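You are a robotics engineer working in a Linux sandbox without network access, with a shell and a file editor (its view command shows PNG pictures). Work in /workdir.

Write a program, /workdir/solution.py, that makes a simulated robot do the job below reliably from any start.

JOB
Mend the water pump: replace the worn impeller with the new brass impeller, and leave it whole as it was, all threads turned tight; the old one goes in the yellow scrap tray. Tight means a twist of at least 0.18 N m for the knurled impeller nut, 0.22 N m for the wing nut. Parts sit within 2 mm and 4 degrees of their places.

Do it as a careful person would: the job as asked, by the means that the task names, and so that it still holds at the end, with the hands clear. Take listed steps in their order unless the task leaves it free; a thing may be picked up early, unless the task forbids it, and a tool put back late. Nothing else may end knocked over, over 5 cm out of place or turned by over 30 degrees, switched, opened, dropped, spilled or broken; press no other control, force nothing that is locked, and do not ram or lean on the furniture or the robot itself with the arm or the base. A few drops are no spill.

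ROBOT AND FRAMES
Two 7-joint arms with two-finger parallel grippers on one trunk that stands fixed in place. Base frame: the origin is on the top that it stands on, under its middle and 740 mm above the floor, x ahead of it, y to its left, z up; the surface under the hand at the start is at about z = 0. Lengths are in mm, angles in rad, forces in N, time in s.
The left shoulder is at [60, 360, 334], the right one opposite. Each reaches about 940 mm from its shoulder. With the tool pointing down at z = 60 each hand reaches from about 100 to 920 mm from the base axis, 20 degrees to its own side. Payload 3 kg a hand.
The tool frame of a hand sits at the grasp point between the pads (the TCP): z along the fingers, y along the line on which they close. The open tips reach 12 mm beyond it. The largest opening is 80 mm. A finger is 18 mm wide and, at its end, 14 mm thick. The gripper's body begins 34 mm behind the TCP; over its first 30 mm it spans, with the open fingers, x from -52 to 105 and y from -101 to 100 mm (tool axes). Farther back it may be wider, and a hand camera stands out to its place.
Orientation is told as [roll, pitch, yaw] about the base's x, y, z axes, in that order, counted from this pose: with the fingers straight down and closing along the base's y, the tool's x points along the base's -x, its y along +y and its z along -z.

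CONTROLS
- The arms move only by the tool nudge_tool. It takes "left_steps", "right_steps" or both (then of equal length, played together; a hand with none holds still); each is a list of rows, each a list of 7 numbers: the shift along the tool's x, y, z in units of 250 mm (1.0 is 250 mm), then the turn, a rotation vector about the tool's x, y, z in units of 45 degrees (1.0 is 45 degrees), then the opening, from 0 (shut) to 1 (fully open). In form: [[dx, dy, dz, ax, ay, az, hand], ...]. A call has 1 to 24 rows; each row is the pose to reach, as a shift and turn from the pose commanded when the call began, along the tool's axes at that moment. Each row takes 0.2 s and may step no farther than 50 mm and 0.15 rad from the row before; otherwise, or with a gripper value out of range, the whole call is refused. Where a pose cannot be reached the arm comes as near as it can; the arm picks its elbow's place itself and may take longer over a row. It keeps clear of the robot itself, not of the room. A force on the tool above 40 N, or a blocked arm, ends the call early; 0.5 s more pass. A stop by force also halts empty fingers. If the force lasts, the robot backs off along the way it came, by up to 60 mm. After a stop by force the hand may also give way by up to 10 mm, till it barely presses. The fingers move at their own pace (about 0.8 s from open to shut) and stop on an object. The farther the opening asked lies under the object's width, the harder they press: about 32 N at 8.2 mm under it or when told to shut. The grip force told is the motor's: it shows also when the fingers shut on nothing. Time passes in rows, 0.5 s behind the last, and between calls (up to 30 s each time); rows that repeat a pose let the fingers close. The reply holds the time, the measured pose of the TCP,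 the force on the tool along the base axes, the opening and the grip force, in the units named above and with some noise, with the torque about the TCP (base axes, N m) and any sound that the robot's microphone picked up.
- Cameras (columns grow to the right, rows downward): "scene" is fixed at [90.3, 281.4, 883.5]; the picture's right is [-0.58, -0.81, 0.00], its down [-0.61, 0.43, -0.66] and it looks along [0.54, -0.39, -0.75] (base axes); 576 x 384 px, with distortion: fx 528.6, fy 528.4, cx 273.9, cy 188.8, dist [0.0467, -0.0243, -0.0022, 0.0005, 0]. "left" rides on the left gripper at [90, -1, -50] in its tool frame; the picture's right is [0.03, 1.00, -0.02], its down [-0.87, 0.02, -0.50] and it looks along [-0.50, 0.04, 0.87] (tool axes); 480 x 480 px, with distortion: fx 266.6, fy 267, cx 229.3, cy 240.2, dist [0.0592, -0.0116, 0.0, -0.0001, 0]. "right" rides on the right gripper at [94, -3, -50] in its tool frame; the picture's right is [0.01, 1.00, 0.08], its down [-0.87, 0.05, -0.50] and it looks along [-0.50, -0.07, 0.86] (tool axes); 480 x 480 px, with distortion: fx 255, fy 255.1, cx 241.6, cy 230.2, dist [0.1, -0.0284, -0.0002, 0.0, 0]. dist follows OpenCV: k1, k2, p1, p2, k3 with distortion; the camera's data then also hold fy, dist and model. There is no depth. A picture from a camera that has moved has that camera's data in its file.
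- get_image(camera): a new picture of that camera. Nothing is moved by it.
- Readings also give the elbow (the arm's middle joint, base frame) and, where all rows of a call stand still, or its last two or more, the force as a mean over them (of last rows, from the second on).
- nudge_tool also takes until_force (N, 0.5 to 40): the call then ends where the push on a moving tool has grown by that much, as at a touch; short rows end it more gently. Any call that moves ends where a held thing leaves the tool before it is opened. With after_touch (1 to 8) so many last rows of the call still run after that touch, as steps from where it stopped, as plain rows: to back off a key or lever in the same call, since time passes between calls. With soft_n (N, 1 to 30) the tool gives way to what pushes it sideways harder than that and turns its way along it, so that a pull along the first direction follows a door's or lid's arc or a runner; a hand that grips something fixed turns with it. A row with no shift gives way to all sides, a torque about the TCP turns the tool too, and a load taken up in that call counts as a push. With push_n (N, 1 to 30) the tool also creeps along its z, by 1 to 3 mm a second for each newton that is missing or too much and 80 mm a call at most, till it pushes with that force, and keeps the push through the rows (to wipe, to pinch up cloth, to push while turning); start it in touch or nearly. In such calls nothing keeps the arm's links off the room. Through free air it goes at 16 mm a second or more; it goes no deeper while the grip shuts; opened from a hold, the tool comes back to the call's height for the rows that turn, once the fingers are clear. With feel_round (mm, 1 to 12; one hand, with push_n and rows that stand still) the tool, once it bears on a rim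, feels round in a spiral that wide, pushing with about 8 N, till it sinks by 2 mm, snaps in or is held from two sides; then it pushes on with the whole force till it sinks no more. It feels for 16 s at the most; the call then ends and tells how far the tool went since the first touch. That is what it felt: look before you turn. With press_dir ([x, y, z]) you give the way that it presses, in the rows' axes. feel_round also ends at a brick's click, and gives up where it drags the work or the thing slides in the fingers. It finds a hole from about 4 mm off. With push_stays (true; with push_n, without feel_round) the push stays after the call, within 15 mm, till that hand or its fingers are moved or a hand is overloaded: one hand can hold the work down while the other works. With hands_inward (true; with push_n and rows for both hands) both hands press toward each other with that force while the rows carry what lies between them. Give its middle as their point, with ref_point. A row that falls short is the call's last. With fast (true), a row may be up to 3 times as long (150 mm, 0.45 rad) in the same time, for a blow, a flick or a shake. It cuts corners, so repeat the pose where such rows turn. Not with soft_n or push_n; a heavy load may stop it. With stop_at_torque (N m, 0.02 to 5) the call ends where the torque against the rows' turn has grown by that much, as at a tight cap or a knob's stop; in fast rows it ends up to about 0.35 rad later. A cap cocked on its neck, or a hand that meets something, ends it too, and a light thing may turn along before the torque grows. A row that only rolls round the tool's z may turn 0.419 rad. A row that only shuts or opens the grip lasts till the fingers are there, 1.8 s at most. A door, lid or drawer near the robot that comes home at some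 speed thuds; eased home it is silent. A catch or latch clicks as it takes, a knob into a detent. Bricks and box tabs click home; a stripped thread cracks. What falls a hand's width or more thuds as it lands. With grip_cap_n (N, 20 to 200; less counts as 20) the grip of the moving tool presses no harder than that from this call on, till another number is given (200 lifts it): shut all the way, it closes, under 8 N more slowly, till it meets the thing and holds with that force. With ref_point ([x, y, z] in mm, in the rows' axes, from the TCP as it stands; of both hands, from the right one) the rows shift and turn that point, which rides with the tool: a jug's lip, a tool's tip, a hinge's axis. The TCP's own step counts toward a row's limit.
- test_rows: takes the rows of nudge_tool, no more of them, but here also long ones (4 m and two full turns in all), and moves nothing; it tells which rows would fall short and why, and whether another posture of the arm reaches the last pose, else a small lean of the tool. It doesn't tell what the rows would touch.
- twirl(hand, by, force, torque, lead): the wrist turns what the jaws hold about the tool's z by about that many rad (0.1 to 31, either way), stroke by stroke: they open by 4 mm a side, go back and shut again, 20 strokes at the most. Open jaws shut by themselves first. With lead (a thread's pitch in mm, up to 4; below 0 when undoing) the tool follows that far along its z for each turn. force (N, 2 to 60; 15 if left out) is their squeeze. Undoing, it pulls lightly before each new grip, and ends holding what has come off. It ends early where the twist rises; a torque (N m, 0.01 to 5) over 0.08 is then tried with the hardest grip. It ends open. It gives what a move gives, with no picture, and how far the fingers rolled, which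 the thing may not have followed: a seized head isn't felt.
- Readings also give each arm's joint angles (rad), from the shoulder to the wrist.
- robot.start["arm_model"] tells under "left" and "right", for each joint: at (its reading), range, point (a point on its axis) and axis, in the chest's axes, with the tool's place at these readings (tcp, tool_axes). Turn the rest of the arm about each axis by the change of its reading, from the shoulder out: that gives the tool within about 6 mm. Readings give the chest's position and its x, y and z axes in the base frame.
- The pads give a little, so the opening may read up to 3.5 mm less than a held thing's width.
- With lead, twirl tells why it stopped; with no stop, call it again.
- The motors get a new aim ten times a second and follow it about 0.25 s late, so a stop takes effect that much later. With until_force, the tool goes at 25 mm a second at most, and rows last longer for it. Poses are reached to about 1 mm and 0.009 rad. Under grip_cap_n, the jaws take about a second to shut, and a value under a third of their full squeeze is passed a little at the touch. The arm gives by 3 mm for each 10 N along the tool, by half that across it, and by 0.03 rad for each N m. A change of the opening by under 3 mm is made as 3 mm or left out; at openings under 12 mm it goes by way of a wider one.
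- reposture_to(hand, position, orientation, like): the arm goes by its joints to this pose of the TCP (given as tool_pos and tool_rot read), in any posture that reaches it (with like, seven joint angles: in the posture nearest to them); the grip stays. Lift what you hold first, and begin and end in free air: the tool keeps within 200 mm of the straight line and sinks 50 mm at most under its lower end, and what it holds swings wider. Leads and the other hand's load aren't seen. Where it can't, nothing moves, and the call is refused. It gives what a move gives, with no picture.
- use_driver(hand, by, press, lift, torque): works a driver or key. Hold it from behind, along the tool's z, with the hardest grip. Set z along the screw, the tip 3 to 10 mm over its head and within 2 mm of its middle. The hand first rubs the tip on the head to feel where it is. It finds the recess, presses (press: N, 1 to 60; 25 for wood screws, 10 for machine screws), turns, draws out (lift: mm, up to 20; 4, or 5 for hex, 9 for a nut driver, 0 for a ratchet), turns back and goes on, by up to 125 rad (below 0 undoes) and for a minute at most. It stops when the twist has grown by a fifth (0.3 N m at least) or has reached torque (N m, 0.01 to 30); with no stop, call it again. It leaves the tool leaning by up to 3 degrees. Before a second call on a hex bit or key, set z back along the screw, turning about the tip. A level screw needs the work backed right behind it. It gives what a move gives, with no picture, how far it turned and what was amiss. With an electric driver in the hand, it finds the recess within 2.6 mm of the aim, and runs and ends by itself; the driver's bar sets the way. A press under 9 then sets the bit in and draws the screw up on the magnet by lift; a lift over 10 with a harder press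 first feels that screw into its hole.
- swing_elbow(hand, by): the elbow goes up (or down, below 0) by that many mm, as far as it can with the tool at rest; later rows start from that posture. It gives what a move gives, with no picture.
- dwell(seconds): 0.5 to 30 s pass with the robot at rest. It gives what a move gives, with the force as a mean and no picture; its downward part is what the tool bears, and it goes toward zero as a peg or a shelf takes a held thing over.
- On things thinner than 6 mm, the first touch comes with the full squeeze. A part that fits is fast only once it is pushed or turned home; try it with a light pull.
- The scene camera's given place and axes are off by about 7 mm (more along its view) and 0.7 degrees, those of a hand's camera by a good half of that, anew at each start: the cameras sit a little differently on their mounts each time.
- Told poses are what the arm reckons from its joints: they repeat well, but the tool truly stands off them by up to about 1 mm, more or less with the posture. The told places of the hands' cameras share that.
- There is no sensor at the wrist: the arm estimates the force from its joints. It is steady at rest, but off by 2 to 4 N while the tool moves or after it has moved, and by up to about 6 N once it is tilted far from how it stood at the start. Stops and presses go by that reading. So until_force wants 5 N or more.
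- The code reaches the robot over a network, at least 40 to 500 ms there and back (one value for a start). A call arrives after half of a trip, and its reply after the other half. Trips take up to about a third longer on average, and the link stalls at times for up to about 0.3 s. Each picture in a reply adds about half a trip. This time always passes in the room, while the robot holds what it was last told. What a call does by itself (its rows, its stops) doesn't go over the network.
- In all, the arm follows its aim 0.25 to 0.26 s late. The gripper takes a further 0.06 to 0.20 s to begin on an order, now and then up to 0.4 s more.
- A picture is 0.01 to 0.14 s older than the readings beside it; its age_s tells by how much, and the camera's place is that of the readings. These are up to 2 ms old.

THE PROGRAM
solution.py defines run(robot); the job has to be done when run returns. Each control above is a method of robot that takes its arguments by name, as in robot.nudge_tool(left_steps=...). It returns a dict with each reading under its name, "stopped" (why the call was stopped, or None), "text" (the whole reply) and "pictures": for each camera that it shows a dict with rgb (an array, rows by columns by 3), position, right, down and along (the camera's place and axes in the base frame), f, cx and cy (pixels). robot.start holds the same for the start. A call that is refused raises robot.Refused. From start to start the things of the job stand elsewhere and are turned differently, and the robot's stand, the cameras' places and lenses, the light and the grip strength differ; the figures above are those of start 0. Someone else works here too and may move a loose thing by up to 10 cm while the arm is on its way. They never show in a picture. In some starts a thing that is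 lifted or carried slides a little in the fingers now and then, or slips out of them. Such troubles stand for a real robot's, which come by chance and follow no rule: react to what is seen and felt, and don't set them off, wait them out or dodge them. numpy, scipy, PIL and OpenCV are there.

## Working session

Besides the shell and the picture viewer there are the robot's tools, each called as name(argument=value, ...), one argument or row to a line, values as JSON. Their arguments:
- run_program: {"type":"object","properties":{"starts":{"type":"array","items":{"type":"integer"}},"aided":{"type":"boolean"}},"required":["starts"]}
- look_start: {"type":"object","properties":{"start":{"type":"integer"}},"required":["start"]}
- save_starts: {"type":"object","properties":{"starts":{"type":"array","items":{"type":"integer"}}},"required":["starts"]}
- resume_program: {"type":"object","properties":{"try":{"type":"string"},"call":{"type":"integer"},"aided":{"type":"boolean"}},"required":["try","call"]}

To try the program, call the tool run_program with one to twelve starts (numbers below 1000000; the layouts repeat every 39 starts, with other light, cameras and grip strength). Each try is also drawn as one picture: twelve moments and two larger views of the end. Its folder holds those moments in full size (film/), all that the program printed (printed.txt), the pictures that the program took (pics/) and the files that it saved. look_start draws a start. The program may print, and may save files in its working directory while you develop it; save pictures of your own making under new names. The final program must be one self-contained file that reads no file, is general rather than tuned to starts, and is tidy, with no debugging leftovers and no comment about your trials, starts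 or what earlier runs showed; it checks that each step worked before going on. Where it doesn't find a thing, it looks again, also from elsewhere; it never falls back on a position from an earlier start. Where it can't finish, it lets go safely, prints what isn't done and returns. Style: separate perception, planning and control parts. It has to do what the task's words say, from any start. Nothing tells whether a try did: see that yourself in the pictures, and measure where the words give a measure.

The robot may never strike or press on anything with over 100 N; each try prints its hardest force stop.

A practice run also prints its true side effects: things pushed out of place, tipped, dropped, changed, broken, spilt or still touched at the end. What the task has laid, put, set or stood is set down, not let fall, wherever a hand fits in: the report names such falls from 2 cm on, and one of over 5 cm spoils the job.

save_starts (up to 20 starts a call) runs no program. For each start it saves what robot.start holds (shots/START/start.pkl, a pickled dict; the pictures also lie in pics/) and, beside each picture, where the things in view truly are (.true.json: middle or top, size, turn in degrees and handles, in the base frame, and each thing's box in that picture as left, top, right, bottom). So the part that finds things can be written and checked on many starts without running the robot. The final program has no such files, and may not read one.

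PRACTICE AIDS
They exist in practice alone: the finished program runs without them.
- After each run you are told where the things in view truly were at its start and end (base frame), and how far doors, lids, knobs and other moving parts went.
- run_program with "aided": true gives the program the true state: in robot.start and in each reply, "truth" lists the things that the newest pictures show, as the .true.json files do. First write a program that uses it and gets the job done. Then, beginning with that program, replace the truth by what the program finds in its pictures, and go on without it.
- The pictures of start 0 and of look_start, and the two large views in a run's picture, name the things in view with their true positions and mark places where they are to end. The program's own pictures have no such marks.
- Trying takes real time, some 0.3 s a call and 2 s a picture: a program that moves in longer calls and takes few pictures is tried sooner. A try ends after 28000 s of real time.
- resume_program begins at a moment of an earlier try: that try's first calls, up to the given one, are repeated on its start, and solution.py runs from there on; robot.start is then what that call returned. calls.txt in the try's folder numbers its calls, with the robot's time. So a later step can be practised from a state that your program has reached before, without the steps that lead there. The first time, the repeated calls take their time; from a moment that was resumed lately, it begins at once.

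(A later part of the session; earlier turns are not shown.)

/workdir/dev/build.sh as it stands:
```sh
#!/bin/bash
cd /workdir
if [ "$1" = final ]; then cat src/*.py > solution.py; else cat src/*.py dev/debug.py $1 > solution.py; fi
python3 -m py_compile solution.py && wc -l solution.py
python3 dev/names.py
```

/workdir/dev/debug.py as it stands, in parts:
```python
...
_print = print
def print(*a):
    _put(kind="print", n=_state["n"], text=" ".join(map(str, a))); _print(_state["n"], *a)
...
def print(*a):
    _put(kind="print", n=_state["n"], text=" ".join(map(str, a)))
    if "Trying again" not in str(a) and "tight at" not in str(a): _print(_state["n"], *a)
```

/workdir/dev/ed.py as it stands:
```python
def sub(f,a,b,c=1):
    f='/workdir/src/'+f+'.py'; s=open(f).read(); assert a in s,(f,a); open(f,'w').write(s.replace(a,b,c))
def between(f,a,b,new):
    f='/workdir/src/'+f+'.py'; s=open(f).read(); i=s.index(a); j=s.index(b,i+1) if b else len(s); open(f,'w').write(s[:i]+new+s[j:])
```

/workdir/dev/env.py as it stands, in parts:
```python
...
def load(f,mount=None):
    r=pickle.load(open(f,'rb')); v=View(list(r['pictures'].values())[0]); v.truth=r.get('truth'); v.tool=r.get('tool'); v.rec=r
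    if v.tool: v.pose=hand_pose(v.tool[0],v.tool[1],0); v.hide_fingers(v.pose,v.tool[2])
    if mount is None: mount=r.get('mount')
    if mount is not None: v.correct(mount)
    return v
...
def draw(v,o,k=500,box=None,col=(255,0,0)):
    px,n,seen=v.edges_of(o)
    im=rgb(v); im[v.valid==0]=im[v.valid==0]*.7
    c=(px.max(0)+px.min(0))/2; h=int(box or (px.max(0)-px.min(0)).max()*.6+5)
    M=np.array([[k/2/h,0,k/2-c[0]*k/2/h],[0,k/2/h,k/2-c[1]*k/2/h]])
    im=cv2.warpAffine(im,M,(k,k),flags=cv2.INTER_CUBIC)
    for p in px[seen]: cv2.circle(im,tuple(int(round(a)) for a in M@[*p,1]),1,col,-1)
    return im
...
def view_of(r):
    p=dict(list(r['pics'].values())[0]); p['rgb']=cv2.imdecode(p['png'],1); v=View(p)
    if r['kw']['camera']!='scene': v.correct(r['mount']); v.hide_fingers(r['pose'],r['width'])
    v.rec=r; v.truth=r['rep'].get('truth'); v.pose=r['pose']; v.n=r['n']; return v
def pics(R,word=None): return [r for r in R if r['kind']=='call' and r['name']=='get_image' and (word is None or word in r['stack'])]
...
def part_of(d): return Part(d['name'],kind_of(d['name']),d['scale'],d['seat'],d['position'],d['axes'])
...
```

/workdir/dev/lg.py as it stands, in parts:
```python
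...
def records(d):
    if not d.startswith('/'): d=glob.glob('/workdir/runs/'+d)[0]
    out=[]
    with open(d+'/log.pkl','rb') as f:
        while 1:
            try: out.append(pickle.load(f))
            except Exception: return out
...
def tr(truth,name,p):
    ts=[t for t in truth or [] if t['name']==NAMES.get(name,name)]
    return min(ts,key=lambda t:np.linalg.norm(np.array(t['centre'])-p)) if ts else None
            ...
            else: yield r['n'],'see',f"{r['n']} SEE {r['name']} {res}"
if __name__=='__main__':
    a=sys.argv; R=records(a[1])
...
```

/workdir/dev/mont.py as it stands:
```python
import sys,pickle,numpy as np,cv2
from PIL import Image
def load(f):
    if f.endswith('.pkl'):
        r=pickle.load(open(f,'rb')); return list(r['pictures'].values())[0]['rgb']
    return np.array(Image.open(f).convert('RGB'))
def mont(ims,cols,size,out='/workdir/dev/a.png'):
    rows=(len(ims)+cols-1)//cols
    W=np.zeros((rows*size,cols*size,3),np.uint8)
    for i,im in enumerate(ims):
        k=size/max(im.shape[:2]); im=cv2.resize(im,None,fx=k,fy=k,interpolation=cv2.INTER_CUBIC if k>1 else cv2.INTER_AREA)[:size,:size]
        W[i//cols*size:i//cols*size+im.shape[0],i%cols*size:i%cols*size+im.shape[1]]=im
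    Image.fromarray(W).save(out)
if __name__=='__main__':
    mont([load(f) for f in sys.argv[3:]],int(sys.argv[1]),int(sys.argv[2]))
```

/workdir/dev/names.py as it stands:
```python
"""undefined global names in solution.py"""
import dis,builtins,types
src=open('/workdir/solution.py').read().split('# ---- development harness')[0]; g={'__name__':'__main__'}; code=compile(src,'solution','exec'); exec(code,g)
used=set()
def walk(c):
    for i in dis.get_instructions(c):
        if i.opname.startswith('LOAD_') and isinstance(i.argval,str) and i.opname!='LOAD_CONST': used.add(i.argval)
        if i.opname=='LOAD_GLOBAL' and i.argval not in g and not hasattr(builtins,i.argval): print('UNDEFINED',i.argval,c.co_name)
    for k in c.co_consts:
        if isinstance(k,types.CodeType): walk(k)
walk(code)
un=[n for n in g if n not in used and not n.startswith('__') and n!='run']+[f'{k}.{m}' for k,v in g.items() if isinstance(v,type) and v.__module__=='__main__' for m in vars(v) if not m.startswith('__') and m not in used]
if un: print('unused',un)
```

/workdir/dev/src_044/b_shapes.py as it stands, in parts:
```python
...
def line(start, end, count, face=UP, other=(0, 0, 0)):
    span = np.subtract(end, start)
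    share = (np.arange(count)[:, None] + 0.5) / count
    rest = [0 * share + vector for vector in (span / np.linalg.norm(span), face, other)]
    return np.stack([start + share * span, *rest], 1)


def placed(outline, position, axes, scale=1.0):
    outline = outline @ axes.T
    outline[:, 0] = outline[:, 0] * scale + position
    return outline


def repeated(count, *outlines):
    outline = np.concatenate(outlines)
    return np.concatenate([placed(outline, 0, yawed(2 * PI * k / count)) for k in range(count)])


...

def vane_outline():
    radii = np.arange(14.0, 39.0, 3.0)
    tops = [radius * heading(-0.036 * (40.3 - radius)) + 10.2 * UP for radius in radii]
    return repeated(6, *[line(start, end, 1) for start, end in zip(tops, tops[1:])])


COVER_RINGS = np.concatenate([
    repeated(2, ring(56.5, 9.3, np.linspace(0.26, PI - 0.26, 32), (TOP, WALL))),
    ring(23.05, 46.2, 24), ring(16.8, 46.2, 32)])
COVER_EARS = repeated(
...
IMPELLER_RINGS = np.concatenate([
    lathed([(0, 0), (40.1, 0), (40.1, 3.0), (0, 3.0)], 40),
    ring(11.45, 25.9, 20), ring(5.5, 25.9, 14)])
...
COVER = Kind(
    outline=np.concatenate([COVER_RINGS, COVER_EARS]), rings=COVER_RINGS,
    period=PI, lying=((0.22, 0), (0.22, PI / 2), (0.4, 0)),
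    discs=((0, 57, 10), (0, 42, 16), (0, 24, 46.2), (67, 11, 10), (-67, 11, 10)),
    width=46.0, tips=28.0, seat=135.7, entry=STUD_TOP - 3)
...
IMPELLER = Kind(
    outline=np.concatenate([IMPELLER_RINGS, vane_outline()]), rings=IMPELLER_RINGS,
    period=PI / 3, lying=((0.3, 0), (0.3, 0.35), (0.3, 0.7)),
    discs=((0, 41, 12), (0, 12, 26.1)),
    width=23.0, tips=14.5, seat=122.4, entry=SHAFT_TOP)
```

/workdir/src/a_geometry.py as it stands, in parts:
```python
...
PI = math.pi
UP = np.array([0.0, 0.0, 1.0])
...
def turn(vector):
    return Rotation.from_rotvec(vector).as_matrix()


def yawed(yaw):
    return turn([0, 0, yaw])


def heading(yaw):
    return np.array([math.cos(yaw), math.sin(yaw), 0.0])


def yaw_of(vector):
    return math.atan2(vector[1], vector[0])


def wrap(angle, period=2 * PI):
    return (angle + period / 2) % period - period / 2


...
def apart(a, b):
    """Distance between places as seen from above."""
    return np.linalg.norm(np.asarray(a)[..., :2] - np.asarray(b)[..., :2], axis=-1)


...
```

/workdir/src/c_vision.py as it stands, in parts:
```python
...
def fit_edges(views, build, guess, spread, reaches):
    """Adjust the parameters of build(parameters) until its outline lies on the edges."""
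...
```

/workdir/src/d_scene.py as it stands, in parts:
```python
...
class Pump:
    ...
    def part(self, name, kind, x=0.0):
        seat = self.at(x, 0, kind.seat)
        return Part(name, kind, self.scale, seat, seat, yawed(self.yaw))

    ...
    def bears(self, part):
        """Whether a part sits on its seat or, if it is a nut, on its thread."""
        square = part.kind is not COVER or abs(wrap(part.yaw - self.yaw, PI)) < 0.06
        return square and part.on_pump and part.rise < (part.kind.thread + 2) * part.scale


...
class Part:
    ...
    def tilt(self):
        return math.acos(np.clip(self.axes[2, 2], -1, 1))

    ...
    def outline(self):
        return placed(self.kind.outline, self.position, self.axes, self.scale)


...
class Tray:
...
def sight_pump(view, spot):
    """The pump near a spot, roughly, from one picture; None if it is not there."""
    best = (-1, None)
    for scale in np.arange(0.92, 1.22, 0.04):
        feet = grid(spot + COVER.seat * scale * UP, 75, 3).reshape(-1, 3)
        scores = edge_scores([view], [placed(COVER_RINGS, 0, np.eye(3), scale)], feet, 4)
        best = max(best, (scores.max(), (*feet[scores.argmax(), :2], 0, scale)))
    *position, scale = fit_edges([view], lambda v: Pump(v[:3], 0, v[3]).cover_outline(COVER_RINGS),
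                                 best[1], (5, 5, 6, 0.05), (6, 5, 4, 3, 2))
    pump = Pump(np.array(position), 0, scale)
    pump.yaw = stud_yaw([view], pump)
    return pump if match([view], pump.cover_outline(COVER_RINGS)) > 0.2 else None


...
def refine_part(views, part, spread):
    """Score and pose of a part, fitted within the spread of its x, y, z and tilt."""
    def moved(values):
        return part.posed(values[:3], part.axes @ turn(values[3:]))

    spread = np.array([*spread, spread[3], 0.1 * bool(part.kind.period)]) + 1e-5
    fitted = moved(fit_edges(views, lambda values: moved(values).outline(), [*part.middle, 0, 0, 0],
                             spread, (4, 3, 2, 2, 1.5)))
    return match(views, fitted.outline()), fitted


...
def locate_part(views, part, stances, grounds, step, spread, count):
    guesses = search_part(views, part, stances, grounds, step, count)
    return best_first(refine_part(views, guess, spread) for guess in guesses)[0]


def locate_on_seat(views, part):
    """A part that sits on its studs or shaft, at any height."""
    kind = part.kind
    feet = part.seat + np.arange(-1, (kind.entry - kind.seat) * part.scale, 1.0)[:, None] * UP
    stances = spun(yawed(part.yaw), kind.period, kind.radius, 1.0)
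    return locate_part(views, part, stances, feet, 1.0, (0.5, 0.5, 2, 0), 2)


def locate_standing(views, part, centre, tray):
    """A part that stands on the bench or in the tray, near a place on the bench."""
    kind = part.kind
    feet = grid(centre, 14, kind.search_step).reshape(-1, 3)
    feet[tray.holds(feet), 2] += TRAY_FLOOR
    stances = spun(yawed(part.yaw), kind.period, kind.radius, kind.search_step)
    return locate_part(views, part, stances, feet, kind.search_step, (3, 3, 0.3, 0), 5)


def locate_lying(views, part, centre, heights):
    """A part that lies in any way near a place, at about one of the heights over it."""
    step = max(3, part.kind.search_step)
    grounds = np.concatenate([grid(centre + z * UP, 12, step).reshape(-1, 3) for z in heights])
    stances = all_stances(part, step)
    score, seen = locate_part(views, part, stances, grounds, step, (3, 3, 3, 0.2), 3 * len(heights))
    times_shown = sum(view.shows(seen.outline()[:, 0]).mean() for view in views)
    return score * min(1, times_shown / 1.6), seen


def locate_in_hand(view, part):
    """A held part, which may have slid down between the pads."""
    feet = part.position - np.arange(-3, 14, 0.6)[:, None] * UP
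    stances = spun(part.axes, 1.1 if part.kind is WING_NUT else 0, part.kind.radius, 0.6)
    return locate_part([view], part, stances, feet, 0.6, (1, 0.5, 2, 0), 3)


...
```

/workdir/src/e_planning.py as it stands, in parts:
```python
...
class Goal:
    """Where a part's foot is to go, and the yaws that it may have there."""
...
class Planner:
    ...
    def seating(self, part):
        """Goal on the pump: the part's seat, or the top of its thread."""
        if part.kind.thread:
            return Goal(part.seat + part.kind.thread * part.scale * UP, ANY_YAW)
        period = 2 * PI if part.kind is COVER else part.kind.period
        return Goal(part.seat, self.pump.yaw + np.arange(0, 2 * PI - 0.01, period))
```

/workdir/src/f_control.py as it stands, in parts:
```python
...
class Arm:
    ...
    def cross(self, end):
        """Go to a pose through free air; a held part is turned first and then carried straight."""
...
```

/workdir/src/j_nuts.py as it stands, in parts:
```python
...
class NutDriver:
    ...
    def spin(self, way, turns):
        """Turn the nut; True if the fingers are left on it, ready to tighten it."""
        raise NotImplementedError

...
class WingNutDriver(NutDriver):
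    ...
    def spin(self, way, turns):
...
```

```bash
cd /workdir/dev && python3 - <<'E'
from env import *
for d in sorted(sum([glob.glob('/workdir/runs/'+p) for p in ('042*','044*','045*')],[])):
    R=records(d); truth=None; o=[]
    for r in R:
        if r['kind']=='call': truth=r['rep'].get('truth') or truth
        if r['kind']=='see' and r['name'].startswith('locate') and r['result'][1]['name']=='brass impeller' and r['stack'][-1] in ('see_on_bench','check_hold','see_on_pump'):
            sc,p=r['result']; t=tr(truth,p['name'],p['position'])
            if t: o.append(f"{r['stack'][-1][-5:]} {sc:.2f} {wrap(np.degrees(yaw_of(p['axes'][:,0]))-t['yaw'],60):.1f}")
    print(d.split('/')[-1],*o,sep=' | ')
R=records('/workdir/runs/045_start130'); ims=[]
P=pics(R)
for r in R:
    if r['kind']=='see' and r['name'].startswith('locate') and r['result'][1]['name']=='brass impeller' and r['stack'][-1] in ('see_on_bench','check_hold','see_on_pump'):
        Q=[q for q in P if q['n']<=r['n']][-(2 if r['stack'][-1]=='see_on_pump' else 1):]
        for q in Q: ims.append(draw(view_of(q),part_of(r['result'][1]).outline(),560))
cv2.imwrite('/tmp/l.png',np.vstack([np.hstack(ims[:2]),np.hstack(ims[2:4])])[...,::-1])
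E
```

```text
042_start1 | bench 0.77 -1.4 | _hold 0.63 -1.2 | _hold 0.42 -2.4 | _pump 0.70 -0.7
042_start110 | bench 0.71 2.7 | _hold 0.69 2.8 | _pump 0.67 -3.1
042_start17 | bench 0.68 0.2 | _hold 0.59 1.5 | _hold 0.35 0.3 | _pump 0.68 -1.3
042_start25 | bench 0.66 -0.3 | _hold 0.64 -1.0 | _pump 0.68 -1.6
042_start29 | bench 0.69 -1.7 | _hold 0.53 -1.4 | _pump 0.68 -1.2
042_start32 | bench 0.71 1.2 | bench 0.65 2.4 | _hold 0.66 2.5 | _pump 0.66 -3.0
042_start38 | bench 0.70 -2.4 | _hold 0.63 -1.0 | _pump 0.66 -0.9
042_start5 | bench 0.65 1.4 | _hold 0.60 0.9 | _pump 0.66 -0.7
042_start71 | bench 0.69 2.1 | _hold 0.64 -0.3 | _pump 0.67 -2.8
042_start9 | bench 0.68 -0.7 | _hold 0.59 0.0 | _pump 0.66 -1.7
044_start101 | bench 0.65 2.2 | _hold 0.62 0.6 | _pump 0.65 -2.0
044_start116 | bench 0.76 -2.5 | _hold 0.62 -1.1 | _pump 0.67 -1.3
044_start149 | bench 0.70 2.3 | _hold 0.69 3.9 | _pump 0.71 -1.1
044_start41 | bench 0.04 20.3 | _hold 0.60 3.0 | _pump 0.68 -1.4
044_start45 | bench 0.72 -2.0 | _hold 0.64 -1.9 | _pump 0.67 -1.3
044_start50 | bench 0.62 2.1 | _hold 0.55 0.8 | _pump 0.69 -1.0
044_start53 | bench 0.75 -1.3 | _hold 0.64 -0.7 | _pump 0.70 -0.6
044_start59 | bench 0.74 -0.4 | _hold 0.58 0.3 | _pump 0.68 -0.7
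044_start66 | bench 0.68 0.5 | _hold 0.63 1.4 | _pump 0.67 -1.7
044_start73 | bench 0.74 -1.2 | _hold 0.58 -0.9 | _pump 0.69 -1.2
044_start76 | bench 0.77 -0.6 | _hold 0.59 -0.8 | _pump 0.68 -1.0
044_start94 | bench 0.71 -1.4 | _hold 0.62 -0.8 | _pump 0.69 -1.3
045_start117 | bench 0.69 1.1 | _hold 0.64 2.5 | _pump 0.64 2.3
045_start118 | bench 0.70 0.3 | _hold 0.55 1.2 | _pump 0.66 -1.3
045_start120 | bench 0.72 2.6 | _hold 0.59 3.6 | _pump 0.69 -0.6
045_start121 | bench 0.72 -2.6 | _hold 0.59 -0.4 | _pump 0.71 -1.6
045_start122 | bench 0.65 -0.2 | _hold 0.63 -0.6 | _pump 0.67 -1.6
045_start124 | bench 0.58 0.2 | _hold 0.60 -0.6 | _pump 0.64 3.1
045_start125 | bench 0.69 1.3 | _hold 0.54 0.8 | _pump 0.66 -1.1
045_start126 | bench 0.75 -1.6 | _hold 0.63 -1.1 | _pump 0.71 -1.0
045_start127 | bench 0.55 1.5 | _hold 0.62 2.7 | _pump 0.59 3.3
045_start129 | bench 0.68 -2.1 | _hold 0.57 -0.7 | _pump 0.68 -0.8
045_start130 | bench 0.72 2.5 | _hold 0.40 11.1 | _pump 0.69 -2.2
045_start132 | bench 0.72 -1.0 | _hold 0.56 0.6 | _pump 0.70 -0.9
```

View /tmp/l.png

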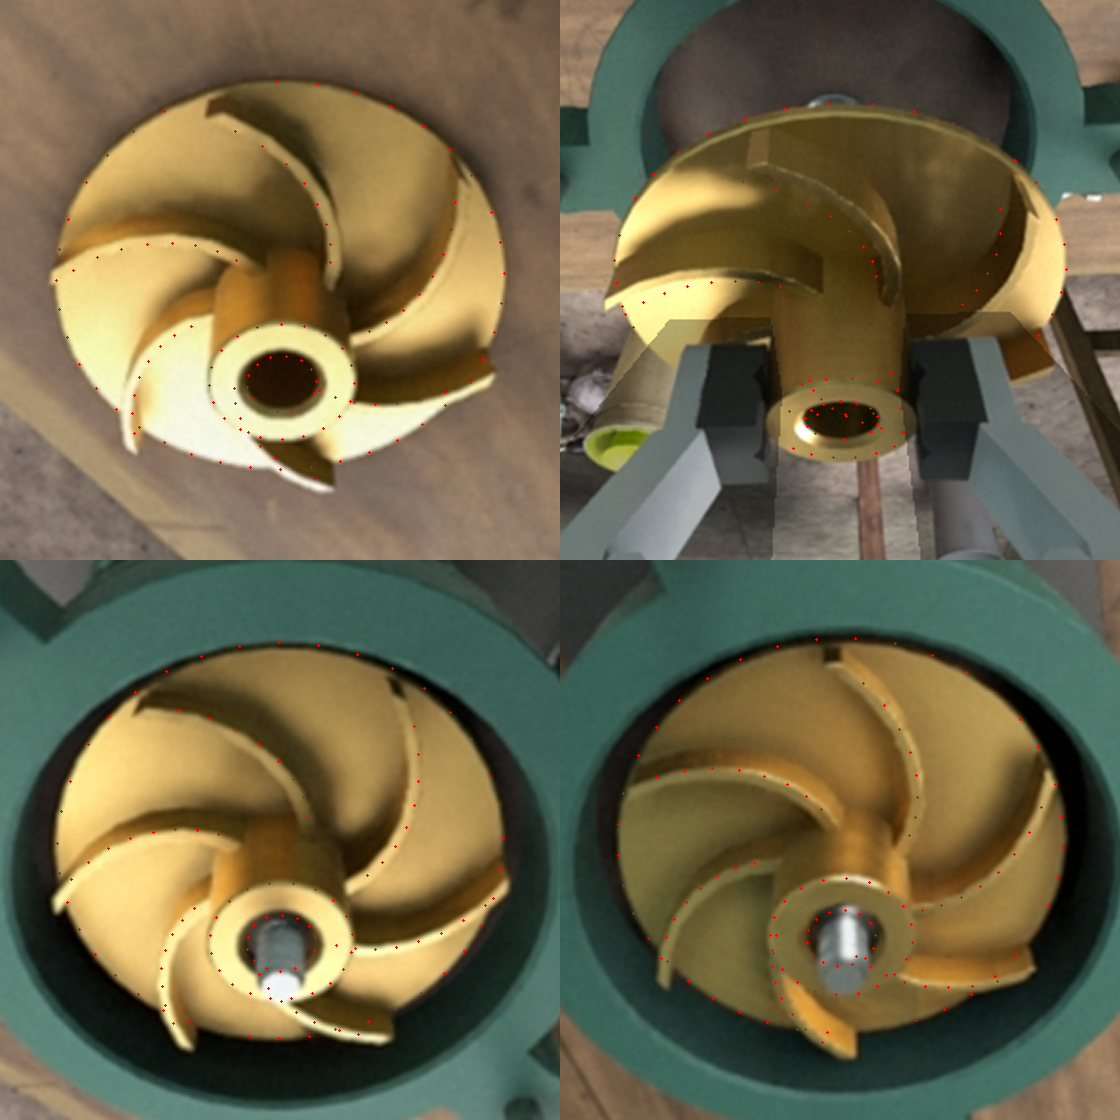

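```bash
cd /workdir/dev && cat > vane.py <<'E'
from env import *
import os
if not os.path.exists('/tmp/vane.pkl'):
    D=[]
    for d in sorted(sum([glob.glob('/workdir/runs/'+p) for p in ('040*','042*','044*','045*')],[])):
        R=records(d); truth=None; P=pics(R)
        for r in R:
            if r['kind']=='call': truth=r['rep'].get('truth') or truth
            if r['kind']=='see' and r['name'].startswith('locate') and 'impeller' in r['result'][1]['name'] and r['stack'][-1] in ('see_on_bench','check_hold','see_on_pump'):
                sc,p=r['result']; t=tr(truth,p['name'],p['position'])
                Q=[q for q in P if q['n']<=r['n']][-(2 if r['stack'][-1]=='see_on_pump' else 1):]
                if t and apart(t['centre'],p['position'])<8: D.append((d[-12:],r,Q,t))
    pickle.dump(D,open('/tmp/vane.pkl','wb'))
D=pickle.load(open('/tmp/vane.pkl','rb'))
def vanes(a=0.036,off=0,half=1.0,z=10.2,far=False):
    radii=np.arange(14.,39.,3.)
    tops=[r*heading(off-a*(40.3-r))+z*UP for r in radii]; E=[]
    for s,e in zip(tops,tops[1:]):
        n=np.cross(UP,e-s); n/=np.linalg.norm(n)
        for k in (-1,1): E.append(line(s+k*half*n,e+k*half*n,1,UP,k*n*far))
    return repeated(6,*E)
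if __name__=='__main__':
    out=[]
    for d,r,Q,t in D:
        if r['stack'][-1]=='check_hold' or 'brass' not in t['name']: continue
        p=part_of(r['result'][1]); V=[view_of(q) for q in Q]
        yaw=p.yaw+wrap(np.radians(t['yaw'])-p.yaw,PI/3)
        b=lambda v: placed(np.concatenate([IMPELLER_RINGS,vanes(*v[3:])]),v[:3],yawed(yaw),p.scale)
        v=fit_edges(V,b,[*p.position,0.036,0,1.0,10.2],[1,1,1,.003,.05,.5,.5],(2,2,1.5,1.5,1.5))
        out.append([*v[3:],r['stack'][-1]=='see_on_pump'])
    out=np.array(out); np.set_printoptions(precision=4)
    for k in (0,1): print(np.median(out[out[:,4]==k],0),out[out[:,4]==k].std(0))
E
python3 vane.py
```

```text
[ 0.0353 -0.0111  1.0426 10.4353  0.    ] [0.0003 0.0076 0.2602 0.196  0.    ]
[ 0.0354 -0.011   1.1142 10.5329  1.    ] [0.0003 0.0064 0.2099 0.2742 0.    ]
```

```bash
cd /workdir/dev && cat > vane2.py <<'E'
from vane import *
import env
from multiprocessing import Pool
def job(arg):
    name,o=arg
    K=replace(IMPELLER,outline=np.concatenate([IMPELLER_RINGS]+o)); E={}
    for d,r,Q,t in D:
        V=[view_of(q) for q in Q]; a=r['args']; p=replace(part_of(a[1]),kind=K); w=r['stack'][-1]
        if w=='check_hold': sc,s=locate_in_hand(V[0],p)
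        elif w=='see_on_pump': sc,s=locate_on_seat(V,p)
        else: sc,s=locate_standing(V,p,a[2],Tray(**a[3]))
        E.setdefault((w,p.name[:4]),[]).append([sc,wrap(np.degrees(s.yaw)-t['yaw'],60),*(s.middle-t['centre'])])
    return name+'\n'+'\n'.join(f"  {k} n{len(e)} score min {np.min(e,0)[0]:.2f} mean {np.mean(e,0)} sd {np.std(e,0)} max {np.abs(e).max(0)[1:]}" for k,e in sorted(E.items()))
with Pool(4) as P:
    for s in P.map(job,[('old',[vane_outline()]),('two',[vanes(.0353,-.011,1.1,10.5)]),('far',[vanes(.0353,-.011,1.1,10.5,True)]),('two+rings',[vanes(.0353,-.011,1.1,10.5),IMPELLER_RINGS])]): print(s)
E
python3 vane2.py
```

```text
old
  ('check_hold', 'bras') n48 score min 0.35 mean [ 0.59  0.43  0.03  0.16 -0.28] sd [0.07 2.18 0.43 0.45 0.8 ] max [11.06  0.86  1.14  2.02]
  ('check_hold', 'worn') n46 score min 0.46 mean [ 0.57  2.44  0.01  0.03 -0.33] sd [0.06 1.75 0.44 0.47 0.66] max [6.17 0.95 1.38 1.56]
  ('see_on_bench', 'bras') n64 score min 0.55 mean [ 0.7   0.29 -0.17  0.11 -0.93] sd [0.04 1.47 0.47 0.61 0.86] max [2.77 1.2  1.65 2.69]
  ('see_on_bench', 'worn') n90 score min 0.67 mean [ 0.73  2.32  0.02  0.03 -0.47] sd [0.03 1.66 0.46 0.54 0.76] max [3.83 1.13 1.26 2.67]
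  ('see_on_pump', 'bras') n45 score min 0.59 mean [ 0.67 -0.8   0.05 -0.2  -0.68] sd [0.02 1.49 0.46 0.59 0.84] max [3.33 1.05 1.57 2.82]
  ('see_on_pump', 'worn') n46 score min 0.58 mean [ 0.62  2.38 -0.07  0.06 -0.4 ] sd [0.02 2.13 0.43 0.57 0.61] max [4.24 1.   1.68 2.  ]
two
  ('check_hold', 'bras') n48 score min 0.22 mean [0.53 0.42 0.08 0.21 0.01] sd [0.08 2.29 0.48 0.49 0.8 ] max [14.45  1.02  1.18  2.03]
  ('check_hold', 'worn') n46 score min 0.33 mean [ 0.5   1.57 -0.04 -0.   -0.33] sd [0.08 2.29 0.44 0.47 0.65] max [6.68 1.11 1.4  1.56]
  ('see_on_bench', 'bras') n64 score min 0.54 mean [ 0.63 -0.12 -0.1   0.33 -0.92] sd [0.02 1.11 0.56 0.67 0.84] max [4.11 1.35 2.02 2.68]
  ('see_on_bench', 'worn') n90 score min 0.55 mean [ 0.68  0.38 -0.03  0.02 -0.46] sd [0.03 1.04 0.46 0.55 0.76] max [6.25 1.11 1.31 2.68]
  ('see_on_pump', 'bras') n45 score min 0.59 mean [ 0.64 -0.06  0.05  0.06  0.24] sd [0.02 0.33 0.45 0.59 0.59] max [0.65 1.16 1.85 1.47]
  ('see_on_pump', 'worn') n46 score min 0.57 mean [ 0.64 -0.06 -0.07  0.06 -0.67] sd [0.03 0.27 0.43 0.56 0.64] max [0.56 1.07 1.69 2.37]
far
  ('check_hold', 'bras') n48 score min 0.29 mean [ 0.57 -0.53  0.03  0.15 -0.27] sd [0.08 2.76 0.46 0.47 0.78] max [14.42  1.1   1.18  1.97]
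  ('check_hold', 'worn') n46 score min 0.43 mean [ 0.53  1.85 -0.03  0.   -0.3 ] sd [0.07 2.44 0.43 0.47 0.66] max [8.55 0.91 1.38 1.58]
  ('see_on_bench', 'bras') n64 score min 0.52 mean [ 0.63  1.96 -0.18  0.23 -0.93] sd [0.03 2.89 0.53 0.59 0.85] max [5.95 1.34 1.74 2.71]
  ('see_on_bench', 'worn') n90 score min 0.59 mean [ 0.67  0.87 -0.04  0.01 -0.47] sd [0.03 3.73 0.46 0.52 0.75] max [7.27 1.12 1.25 2.69]
  ('see_on_pump', 'bras') n45 score min 0.57 mean [ 0.61 -0.26  0.01  0.03  0.2 ] sd [0.02 1.13 0.48 0.62 0.71] max [4.83 1.16 1.8  2.57]
  ('see_on_pump', 'worn') n46 score min 0.51 mean [ 0.59  0.1  -0.09  0.12 -0.39] sd [0.04 0.99 0.43 0.56 0.56] max [6.46 1.12 1.76 1.64]
two+rings
  ('check_hold', 'bras') n48 score min 0.32 mean [ 0.56  0.34  0.07  0.22 -0.21] sd [0.08 2.4  0.46 0.53 0.81] max [14.01  1.01  1.34  2.06]
  ('check_hold', 'worn') n46 score min 0.42 mean [ 0.54  1.57 -0.04 -0.03 -0.26] sd [0.06 2.4  0.46 0.47 0.64] max [8.51 1.14 1.44 1.46]
  ('see_on_bench', 'bras') n64 score min 0.54 mean [ 0.66 -0.17 -0.18  0.3  -0.85] sd [0.03 0.86 0.58 0.62 0.79] max [4.16 1.4  1.97 2.59]
  ('see_on_bench', 'worn') n90 score min 0.61 mean [ 0.72  0.44 -0.06 -0.02 -0.31] sd [0.03 1.02 0.46 0.53 0.73] max [6.35 1.09 1.3  2.62]
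  ('see_on_pump', 'bras') n45 score min 0.59 mean [ 0.64 -0.07  0.05  0.05  0.23] sd [0.02 0.33 0.46 0.59 0.56] max [0.66 1.19 1.84 1.38]
  ('see_on_pump', 'worn') n46 score min 0.56 mean [ 0.62 -0.05 -0.08  0.09 -0.52] sd [0.02 0.27 0.43 0.56 0.62] max [0.57 1.11 1.73 1.97]
```

```bash
cd /workdir/dev && python3 - <<'E'
from ed import *
between('b_shapes','def vane_outline():','COVER_RINGS','''def vane_outline():
    """The two top edges of each of the six spiral vanes, sampled in turn."""
    tops = [radius * heading(0.0353 * (radius - 40.6)) + 10.5 * UP for radius in np.linspace(14, 38, 11)]
    edges = np.concatenate([line(start, end, 1) for start, end in zip(tops, tops[1:])])
    edges[:, 0] += np.resize([1.1, -1.1], (len(edges), 1)) * np.cross(UP, edges[:, 1])
    return repeated(6, edges)


''')
sub('d_scene','fitted within the spread of its x, y, z and tilt."""','fitted within the spread of its x, y, z, tilt and spin."""')
sub('d_scene','''    spread = np.array([*spread, spread[3], 0.1 * bool(part.kind.period)]) + 1e-5
''','''    *shift, tilt, spin = spread
    spread = np.array([*shift, tilt, tilt, spin * bool(part.kind.period)]) + 1e-5
''')
sub('d_scene','(0.5, 0.5, 2, 0), 2)','(0.5, 0.5, 2, 0, 0.1), 2)')
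sub('d_scene','(3, 3, 0.3, 0), 5)','(3, 3, 0.3, 0, 0.1), 5)')
sub('d_scene','(3, 3, 3, 0.2), 3','(3, 3, 3, 0.2, 0.1), 3')
sub('d_scene','''    return locate_part([view], part, stances, feet, 0.6, (1, 0.5, 2, 0), 3)''','''    spin = 0 if part.kind is IMPELLER else 0.1
    return locate_part([view], part, stances, feet, 0.6, (1, 0.5, 2, 0, spin), 3)''')
E
cat > vane2.py <<'E'
from vane import *
E={}; rng=np.random.default_rng(0)
for d,r,Q,t in D:
    V=[view_of(q) for q in Q]; a=r['args']; p=part_of(a[1]); w=r['stack'][-1]
    if w=='check_hold':
        p.axes=p.axes@yawed(wrap(np.radians(t['yaw']+rng.normal())-p.yaw,PI/3)); sc,s=locate_in_hand(V[0],p)
        if sc<.42: print(d,r['n'],p.name,round(sc,2),s.position-p.position,s.middle-t['centre'],t['tilt'],r['stack'][-2])
    elif w=='see_on_pump': sc,s=locate_on_seat(V,p)
    else: sc,s=locate_standing(V,p,a[2],Tray(**a[3]))
    E.setdefault((w,p.name[:4]),[]).append([sc,wrap(np.degrees(s.yaw)-t['yaw'],60),*(s.middle-t['centre'])])
print('\n'.join(f"  {k} n{len(e)} score min {np.min(e,0)[0]:.2f} mean {np.mean(e,0)} sd {np.std(e,0)} max {np.abs(e).max(0)[1:]}" for k,e in sorted(E.items())))
print(np.sort(np.array(E['see_on_bench','bras'])[:,1]))
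E
python3 vane2.py
```

```text
/040_start31 440 brass impeller 0.35 [ 0.05 -0.06 -0.07] [ 0.52  0.02 -1.13] 0 height_over
s/042_start1 432 brass impeller 0.4 [0.58 0.66 0.93] [0.9  1.27 0.42] 0 height_over
/042_start17 442 brass impeller 0.34 [ 0.22 -0.12  0.75] [ 0.28 -0.05  0.1 ] 0 height_over
  ('check_hold', 'bras') n48 score min 0.34 mean [ 0.55  0.16  0.07  0.22 -0.24] sd [0.06 1.   0.48 0.5  0.74] max [2.2  0.97 1.27 1.85]
  ('check_hold', 'worn') n46 score min 0.44 mean [ 0.54  0.05 -0.02  0.03 -0.31] sd [0.05 0.92 0.47 0.49 0.64] max [2.33 1.15 1.32 1.54]
  ('see_on_bench', 'bras') n64 score min 0.53 mean [ 0.65 -0.   -0.16  0.35 -0.91] sd [0.03 0.81 0.58 0.65 0.84] max [3.82 1.37 2.01 2.69]
  ('see_on_bench', 'worn') n90 score min 0.59 mean [ 0.71  0.56 -0.01  0.04 -0.46] sd [0.03 1.29 0.46 0.55 0.77] max [6.55 1.09 1.29 2.69]
  ('see_on_pump', 'bras') n45 score min 0.58 mean [0.64 0.09 0.04 0.07 0.25] sd [0.02 0.33 0.46 0.59 0.57] max [0.73 1.17 1.85 1.46]
  ('see_on_pump', 'worn') n46 score min 0.57 mean [ 0.63  0.11 -0.08  0.08 -0.55] sd [0.03 0.28 0.43 0.56 0.62] max [0.69 1.11 1.71 2.11]
[-0.78 -0.77 -0.76 -0.76 -0.74 -0.7  -0.66 -0.66 -0.65 -0.56 -0.56 -0.52 -0.44 -0.42 -0.39 -0.38 -0.33 -0.32 -0.32 -0.28 -0.28 -0.24 -0.22 -0.22 -0.21 -0.2  -0.15 -0.15 -0.13 -0.12 -0.12 -0.1  -0.1  -0.08 -0.08 -0.08
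 -0.07 -0.05 -0.05 -0.05 -0.04 -0.04 -0.02 -0.02  0.    0.    0.01  0.02  0.04  0.04  0.07  0.1   0.19  0.23  0.26  0.32  0.32  0.33  0.42  0.47  0.73  2.67  3.46  3.82]
```

```bash
cd /workdir/dev && python3 - <<'E'
from ed import *
sub('d_scene','''        square = part.kind is not COVER or abs(wrap(part.yaw - self.yaw, PI)) < 0.06
''','''        square = part.kind.thread > 0 or abs(wrap(part.yaw - self.yaw, part.kind.period)) < 0.055
''')
sub('e_planning','''        period = 2 * PI if part.kind is COVER else part.kind.period
''','''        period = 2 * PI if part.kind is COVER else part.kind.period
''')
E
cat > x_yaw.py <<'E'

_near=Goal.nearest_yaw; _once=[]
def _wrong(s,yaw):
    y=_near(s,yaw)
    if len(s.yaws)==6 and not _once and int(s.position[0])%3==0:
        _once.append(1); _print('wrong yaw'); y+=0.1 if int(s.position[1])%2 else -0.2
    return y
Goal.nearest_yaw=_wrong
E
cd .. && dev/build.sh dev/x_yaw.py
```

```text
2088 solution.py
```

run_program(
  starts=[134,135,136,138,139,141,142,143,145,146,147,148],
  aided=true,
)

```text
start 134: the program ran to its end; ended at 1413 s after 753 calls; force stops 0; side effects: none; picture: runs/046_start134/film.png
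truly, at the start (base frame, mm): new brass impeller middle [519.0, 326.0, 10.0], turned -15.0 degrees; pump inlet cover middle [763.0, 354.0, 160.0], turned -145.0 degrees; knurled impeller nut middle [763.0, 354.0, 160.0], turned -145.0 degrees; wing nut middle [820.0, 394.0, 157.0], turned -150.0 degrees; wing nut middle [707.0, 315.0, 157.0], turned 119.0 degrees; pan top [594.0, 124.0, 1.0], turned -137.0 degrees; yellow scrap tray middle [594.0, 124.0, 13.0], turned -137.0 degrees
truly, at the end (base frame, mm): pump inlet cover middle [764.0, 355.0, 160.0], turned -146.0 degrees; knurled impeller nut middle [763.0, 354.0, 160.0], turned -171.0 degrees; wing nut middle [820.0, 394.0, 156.0], turned 109.0 degrees; wing nut middle [707.0, 315.0, 156.0], turned -70.0 degrees; worn impeller middle [594.0, 122.0, 15.0], turned -180.0 degrees; pan top [594.0, 124.0, 1.0], turned -137.0 degrees; yellow scrap tray middle [594.0, 124.0, 13.0], turned -137.0 degrees
752 The pump is mended.

start 135: the program ran to its end; ended at 1592 s after 823 calls; force stops 0; side effects: none; picture: runs/046_start135/film.png
truly, at the start (base frame, mm): new brass impeller middle [554.0, -81.0, 7.0], turned 93.0 degrees; pump inlet cover middle [646.0, -198.0, 150.0], turned 178.0 degrees; knurled impeller nut middle [646.0, -198.0, 149.0], turned 178.0 degrees; wing nut middle [712.0, -201.0, 146.0], turned -89.0 degrees; wing nut middle [581.0, -195.0, 147.0], turned -126.0 degrees; pan top [367.0, -218.0, -1.0], turned 173.0 degrees; leaflet middle [551.0, -475.0, 132.0], turned 178.0 degrees
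truly, at the end (base frame, mm): new brass impeller middle [646.0, -198.0, 127.0], turned 178.0 degrees; pump inlet cover middle [647.0, -198.0, 150.0], turned 178.0 degrees; knurled impeller nut middle [646.0, -198.0, 149.0], turned -153.0 degrees; wing nut middle [712.0, -201.0, 146.0], turned 57.0 degrees; wing nut middle [581.0, -195.0, 146.0], turned 53.0 degrees; worn impeller middle [365.0, -220.0, 12.0], turned 175.0 degrees; pan top [367.0, -218.0, -1.0], turned 173.0 degrees; yellow scrap tray middle [367.0, -218.0, 11.0], turned 173.0 degrees; leaflet middle [551.0, -475.0, 132.0], turned 178.0 degrees
wrong yaw
822 The pump is mended.

start 136: the program ran to its end; ended at 1526 s after 844 calls; force stops 0; side effects: none; picture: runs/046_start136/film.png
truly, at the start (base frame, mm): new brass impeller middle [507.0, -146.0, 7.0], turned -12.0 degrees; pump inlet cover middle [644.0, -238.0, 154.0], turned 176.0 degrees; knurled impeller nut middle [644.0, -238.0, 155.0], turned -131.0 degrees; wing nut middle [711.0, -243.0, 150.0], turned 176.0 degrees; wing nut middle [576.0, -233.0, 150.0], turned 176.0 degrees; pan top [326.0, -236.0, -2.0], turned 171.0 degrees; yellow scrap tray middle [326.0, -236.0, 10.0], turned 171.0 degrees; leaflet middle [679.0, -481.0, 131.0], turned 172.0 degrees
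truly, at the end (base frame, mm): new brass impeller middle [644.0, -238.0, 131.0], turned -64.0 degrees; pump inlet cover middle [644.0, -238.0, 154.0], turned 176.0 degrees; knurled impeller nut middle [644.0, -238.0, 154.0], turned 19.0 degrees; wing nut middle [711.0, -243.0, 150.0], turned -20.0 degrees; wing nut middle [576.0, -233.0, 150.0], turned -170.0 degrees; worn impeller middle [341.0, -229.0, 11.0], turned 150.0 degrees; pan top [326.0, -236.0, -2.0], turned 171.0 degrees; yellow scrap tray middle [326.0, -236.0, 10.0], turned 171.0 degrees
843 The pump is mended.

start 138: the program ran to its end; ended at 1649 s after 816 calls; force stops 0; side effects: none; picture: runs/046_start138/film.png
truly, at the start (base frame, mm): new brass impeller middle [648.0, -46.0, 14.0], turned 137.0 degrees; pump inlet cover middle [677.0, -209.0, 168.0], turned 178.0 degrees; knurled impeller nut middle [677.0, -209.0, 168.0], turned 178.0 degrees; wing nut middle [749.0, -211.0, 164.0], turned 178.0 degrees; wing nut middle [606.0, -207.0, 164.0], turned 178.0 degrees; pan top [438.0, -142.0, 4.0], turned 106.0 degrees; leaflet middle [561.0, -420.0, 143.0], turned 177.0 degrees
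truly, at the end (base frame, mm): new brass impeller middle [678.0, -209.0, 144.0], turned 178.0 degrees; pump inlet cover middle [678.0, -209.0, 168.0], turned 178.0 degrees; knurled impeller nut middle [677.0, -209.0, 168.0], turned 140.0 degrees; wing nut middle [749.0, -211.0, 164.0], turned -17.0 degrees; wing nut middle [606.0, -207.0, 164.0], turned -15.0 degrees; worn impeller middle [441.0, -143.0, 18.0], turned -180.0 degrees; pan top [438.0, -142.0, 4.0], turned 106.0 degrees; yellow scrap tray middle [438.0, -142.0, 15.0], turned 106.0 degrees; leaflet middle [561.0, -420.0, 143.0], turned 177.0 degrees
815 The pump is mended.

start 139: the program ran to its end; ended at 1380 s after 778 calls; force stops 0; side effects: none; picture: runs/046_start139/film.png
truly, at the start (base frame, mm): new brass impeller middle [569.0, -40.0, 6.0], turned 95.0 degrees; pump inlet cover middle [720.0, -116.0, 151.0], turned -178.0 degrees; knurled impeller nut middle [720.0, -116.0, 153.0], turned 97.0 degrees; wing nut middle [786.0, -114.0, 147.0], turned -178.0 degrees; wing nut middle [653.0, -119.0, 149.0], turned 113.0 degrees; pan top [457.0, -325.0, -3.0], turned 174.0 degrees; yellow scrap tray middle [457.0, -325.0, 7.0], turned 174.0 degrees
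truly, at the end (base frame, mm): new brass impeller middle [720.0, -116.0, 128.0], turned 62.0 degrees; pump inlet cover middle [720.0, -116.0, 151.0], turned -178.0 degrees; wing nut middle [786.0, -114.0, 147.0], turned 167.0 degrees; wing nut middle [653.0, -119.0, 147.0], turned 169.0 degrees; worn impeller middle [458.0, -327.0, 10.0], turned 165.0 degrees; pan top [457.0, -325.0, -3.0], turned 174.0 degrees; yellow scrap tray middle [457.0, -325.0, 7.0], turned 174.0 degrees; leaflet middle [835.0, -368.0, 130.0], turned -179.0 degrees
wrong yaw
777 The pump is mended.

start 141: the program ran to its end; ended at 1564 s after 854 calls; force stops 0; side effects: none; picture: runs/046_start141/film.png
truly, at the start (base frame, mm): new brass impeller middle [512.0, -146.0, 8.0], turned 16.0 degrees; pump inlet cover middle [649.0, -245.0, 163.0], turned 179.0 degrees; knurled impeller nut middle [649.0, -245.0, 163.0], turned -16.0 degrees; wing nut middle [721.0, -247.0, 159.0], turned 179.0 degrees; wing nut middle [578.0, -244.0, 159.0], turned 179.0 degrees; pan top [402.0, -308.0, -2.0], turned -170.0 degrees; leaflet middle [632.0, -515.0, 133.0], turned 178.0 degrees
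truly, at the end (base frame, mm): new brass impeller middle [650.0, -246.0, 139.0], turned -1.0 degrees; pump inlet cover middle [650.0, -245.0, 163.0], turned 179.0 degrees; knurled impeller nut middle [649.0, -245.0, 163.0], turned -75.0 degrees; wing nut middle [721.0, -247.0, 159.0], turned -119.0 degrees; wing nut middle [578.0, -244.0, 159.0], turned -126.0 degrees; worn impeller middle [401.0, -310.0, 12.0], turned 180.0 degrees; pan top [402.0, -308.0, -2.0], turned -170.0 degrees; yellow scrap tray middle [402.0, -308.0, 10.0], turned -170.0 degrees; leaflet middle [632.0, -515.0, 133.0], turned 178.0 degrees
853 The pump is mended.

start 142: the program ran to its end; ended at 1581 s after 829 calls; force stops 0; side effects: none; picture: runs/046_start142/film.png
truly, at the start (base frame, mm): new brass impeller middle [632.0, 55.0, 10.0], turned -35.0 degrees; pump inlet cover middle [738.0, -57.0, 170.0], turned -166.0 degrees; knurled impeller nut middle [738.0, -57.0, 169.0], turned -166.0 degrees; wing nut middle [809.0, -39.0, 166.0], turned 45.0 degrees; wing nut middle [667.0, -74.0, 168.0], turned 140.0 degrees; pan top [447.0, -146.0, 0.0], turned -142.0 degrees
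truly, at the end (base frame, mm): new brass impeller middle [739.0, -57.0, 145.0], turned 74.0 degrees; pump inlet cover middle [738.0, -57.0, 170.0], turned -166.0 degrees; wing nut middle [809.0, -39.0, 166.0], turned 7.0 degrees; wing nut middle [667.0, -74.0, 166.0], turned -118.0 degrees; worn impeller middle [447.0, -147.0, 14.0], turned -150.0 degrees; pan top [447.0, -146.0, 0.0], turned -142.0 degrees; yellow scrap tray middle [447.0, -146.0, 11.0], turned -142.0 degrees; leaflet middle [785.0, -339.0, 123.0], turned -169.0 degrees
wrong yaw
827 The pump is mended.

start 143: the program ran to its end; ended at 1775 s after 840 calls; force stops 0; side effects: none; picture: runs/046_start143/film.png
truly, at the start (base frame, mm): new brass impeller middle [489.0, 51.0, 10.0], turned -109.0 degrees; pump inlet cover middle [732.0, -46.0, 176.0], turned -173.0 degrees; knurled impeller nut middle [732.0, -46.0, 177.0], turned 171.0 degrees; wing nut middle [808.0, -37.0, 174.0], turned 47.0 degrees; wing nut middle [657.0, -55.0, 171.0], turned -173.0 degrees; pan top [426.0, -121.0, -1.0], turned -154.0 degrees
truly, at the end (base frame, mm): new brass impeller middle [733.0, -46.0, 150.0], turned -113.0 degrees; pump inlet cover middle [732.0, -45.0, 176.0], turned -173.0 degrees; knurled impeller nut middle [732.0, -46.0, 175.0], turned 96.0 degrees; wing nut middle [808.0, -37.0, 171.0], turned 34.0 degrees; wing nut middle [657.0, -55.0, 171.0], turned -48.0 degrees; worn impeller middle [428.0, -120.0, 14.0], turned -165.0 degrees; pan top [426.0, -121.0, -1.0], turned -154.0 degrees; yellow scrap tray middle [426.0, -121.0, 11.0], turned -154.0 degrees; leaflet middle [734.0, -324.0, 136.0], turned -173.0 degrees
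wrong yaw
838 The pump is mended.

start 145: the program ran to its end; ended at 1539 s after 760 calls; force stops 0; side effects: none; picture: runs/046_start145/film.png
truly, at the start (base frame, mm): new brass impeller middle [464.0, 222.0, 5.0], turned 110.0 degrees; pump inlet cover middle [746.0, 279.0, 157.0], turned -148.0 degrees; wing nut middle [806.0, 316.0, 154.0], turned 15.0 degrees; wing nut middle [687.0, 241.0, 154.0], turned 127.0 degrees; pan top [602.0, 150.0, -5.0], turned -177.0 degrees
truly, at the end (base frame, mm): pump inlet cover middle [747.0, 279.0, 157.0], turned -148.0 degrees; wing nut middle [806.0, 316.0, 153.0], turned -44.0 degrees; wing nut middle [687.0, 241.0, 153.0], turned -64.0 degrees; worn impeller middle [604.0, 149.0, 9.0], turned -56.0 degrees; pan top [602.0, 150.0, -5.0], turned -177.0 degrees; yellow scrap tray middle [602.0, 150.0, 6.0], turned -177.0 degrees; leaflet middle [920.0, 67.0, 129.0], turned -150.0 degrees
759 The pump is mended.

start 146: the program ran to its end; ended at 1236 s after 677 calls; force stops 0; side effects: none; picture: runs/046_start146/film.png
truly, at the start (base frame, mm): new brass impeller middle [344.0, -108.0, 15.0], turned 149.0 degrees; pump inlet cover middle [648.0, -254.0, 181.0], turned 176.0 degrees; knurled impeller nut middle [648.0, -254.0, 182.0], turned -99.0 degrees; wing nut middle [724.0, -260.0, 176.0], turned 176.0 degrees; wing nut middle [572.0, -249.0, 178.0], turned -146.0 degrees; pan top [363.0, -287.0, 4.0], turned -178.0 degrees; leaflet middle [675.0, -520.0, 128.0], turned 172.0 degrees
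truly, at the end (base frame, mm): new brass impeller middle [648.0, -255.0, 154.0], turned 116.0 degrees; pump inlet cover middle [648.0, -254.0, 181.0], turned 176.0 degrees; knurled impeller nut middle [648.0, -254.0, 180.0], turned -159.0 degrees; wing nut middle [724.0, -260.0, 176.0], turned 129.0 degrees; wing nut middle [572.0, -249.0, 176.0], turned -36.0 degrees; worn impeller middle [362.0, -288.0, 19.0], turned 165.0 degrees; pan top [363.0, -287.0, 4.0], turned -178.0 degrees; yellow scrap tray middle [363.0, -287.0, 16.0], turned -178.0 degrees; leaflet middle [675.0, -520.0, 128.0], turned 172.0 degrees
676 The pump is mended.

start 147: the program ran to its end; ended at 1790 s after 848 calls; force stops 0; side effects: none; picture: runs/046_start147/film.png
truly, at the start (base frame, mm): new brass impeller middle [553.0, 308.0, 13.0], turned -23.0 degrees; pump inlet cover middle [768.0, 289.0, 167.0], turned -149.0 degrees; knurled impeller nut middle [768.0, 289.0, 168.0], turned 74.0 degrees; wing nut middle [829.0, 325.0, 164.0], turned 29.0 degrees; wing nut middle [708.0, 252.0, 162.0], turned -149.0 degrees; pan top [531.0, 109.0, 3.0], turned -157.0 degrees
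truly, at the end (base frame, mm): pump inlet cover middle [769.0, 288.0, 166.0], turned -149.0 degrees; wing nut middle [829.0, 325.0, 162.0], turned 127.0 degrees; wing nut middle [708.0, 252.0, 162.0], turned 157.0 degrees; worn impeller middle [533.0, 109.0, 17.0], turned 150.0 degrees; pan top [531.0, 109.0, 3.0], turned -157.0 degrees; yellow scrap tray middle [531.0, 109.0, 13.0], turned -157.0 degrees
wrong yaw
847 The pump is mended.

start 148: the program ran to its end; ended at 1575 s after 828 calls; force stops 0; side effects: none; picture: runs/046_start148/film.png
truly, at the start (base frame, mm): new brass impeller middle [509.0, 82.0, 11.0], turned 108.0 degrees; pump inlet cover middle [712.0, -7.0, 170.0], turned -168.0 degrees; knurled impeller nut middle [712.0, -7.0, 170.0], turned -37.0 degrees; wing nut middle [784.0, 8.0, 166.0], turned -168.0 degrees; wing nut middle [640.0, -22.0, 169.0], turned -106.0 degrees; pan top [450.0, -174.0, 0.0], turned 164.0 degrees
truly, at the end (base frame, mm): pump inlet cover middle [712.0, -7.0, 170.0], turned -168.0 degrees; knurled impeller nut middle [712.0, -7.0, 170.0], turned 1.0 degrees; wing nut middle [784.0, 8.0, 166.0], turned 49.0 degrees; wing nut middle [640.0, -22.0, 166.0], turned 40.0 degrees; worn impeller middle [448.0, -174.0, 15.0], turned -150.0 degrees; pan top [450.0, -174.0, 0.0], turned 164.0 degrees; yellow scrap tray middle [450.0, -174.0, 11.0], turned 164.0 degrees; leaflet middle [822.0, -189.0, 120.0], turned -161.0 degrees
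wrong yaw
827 The pump is mended.
```

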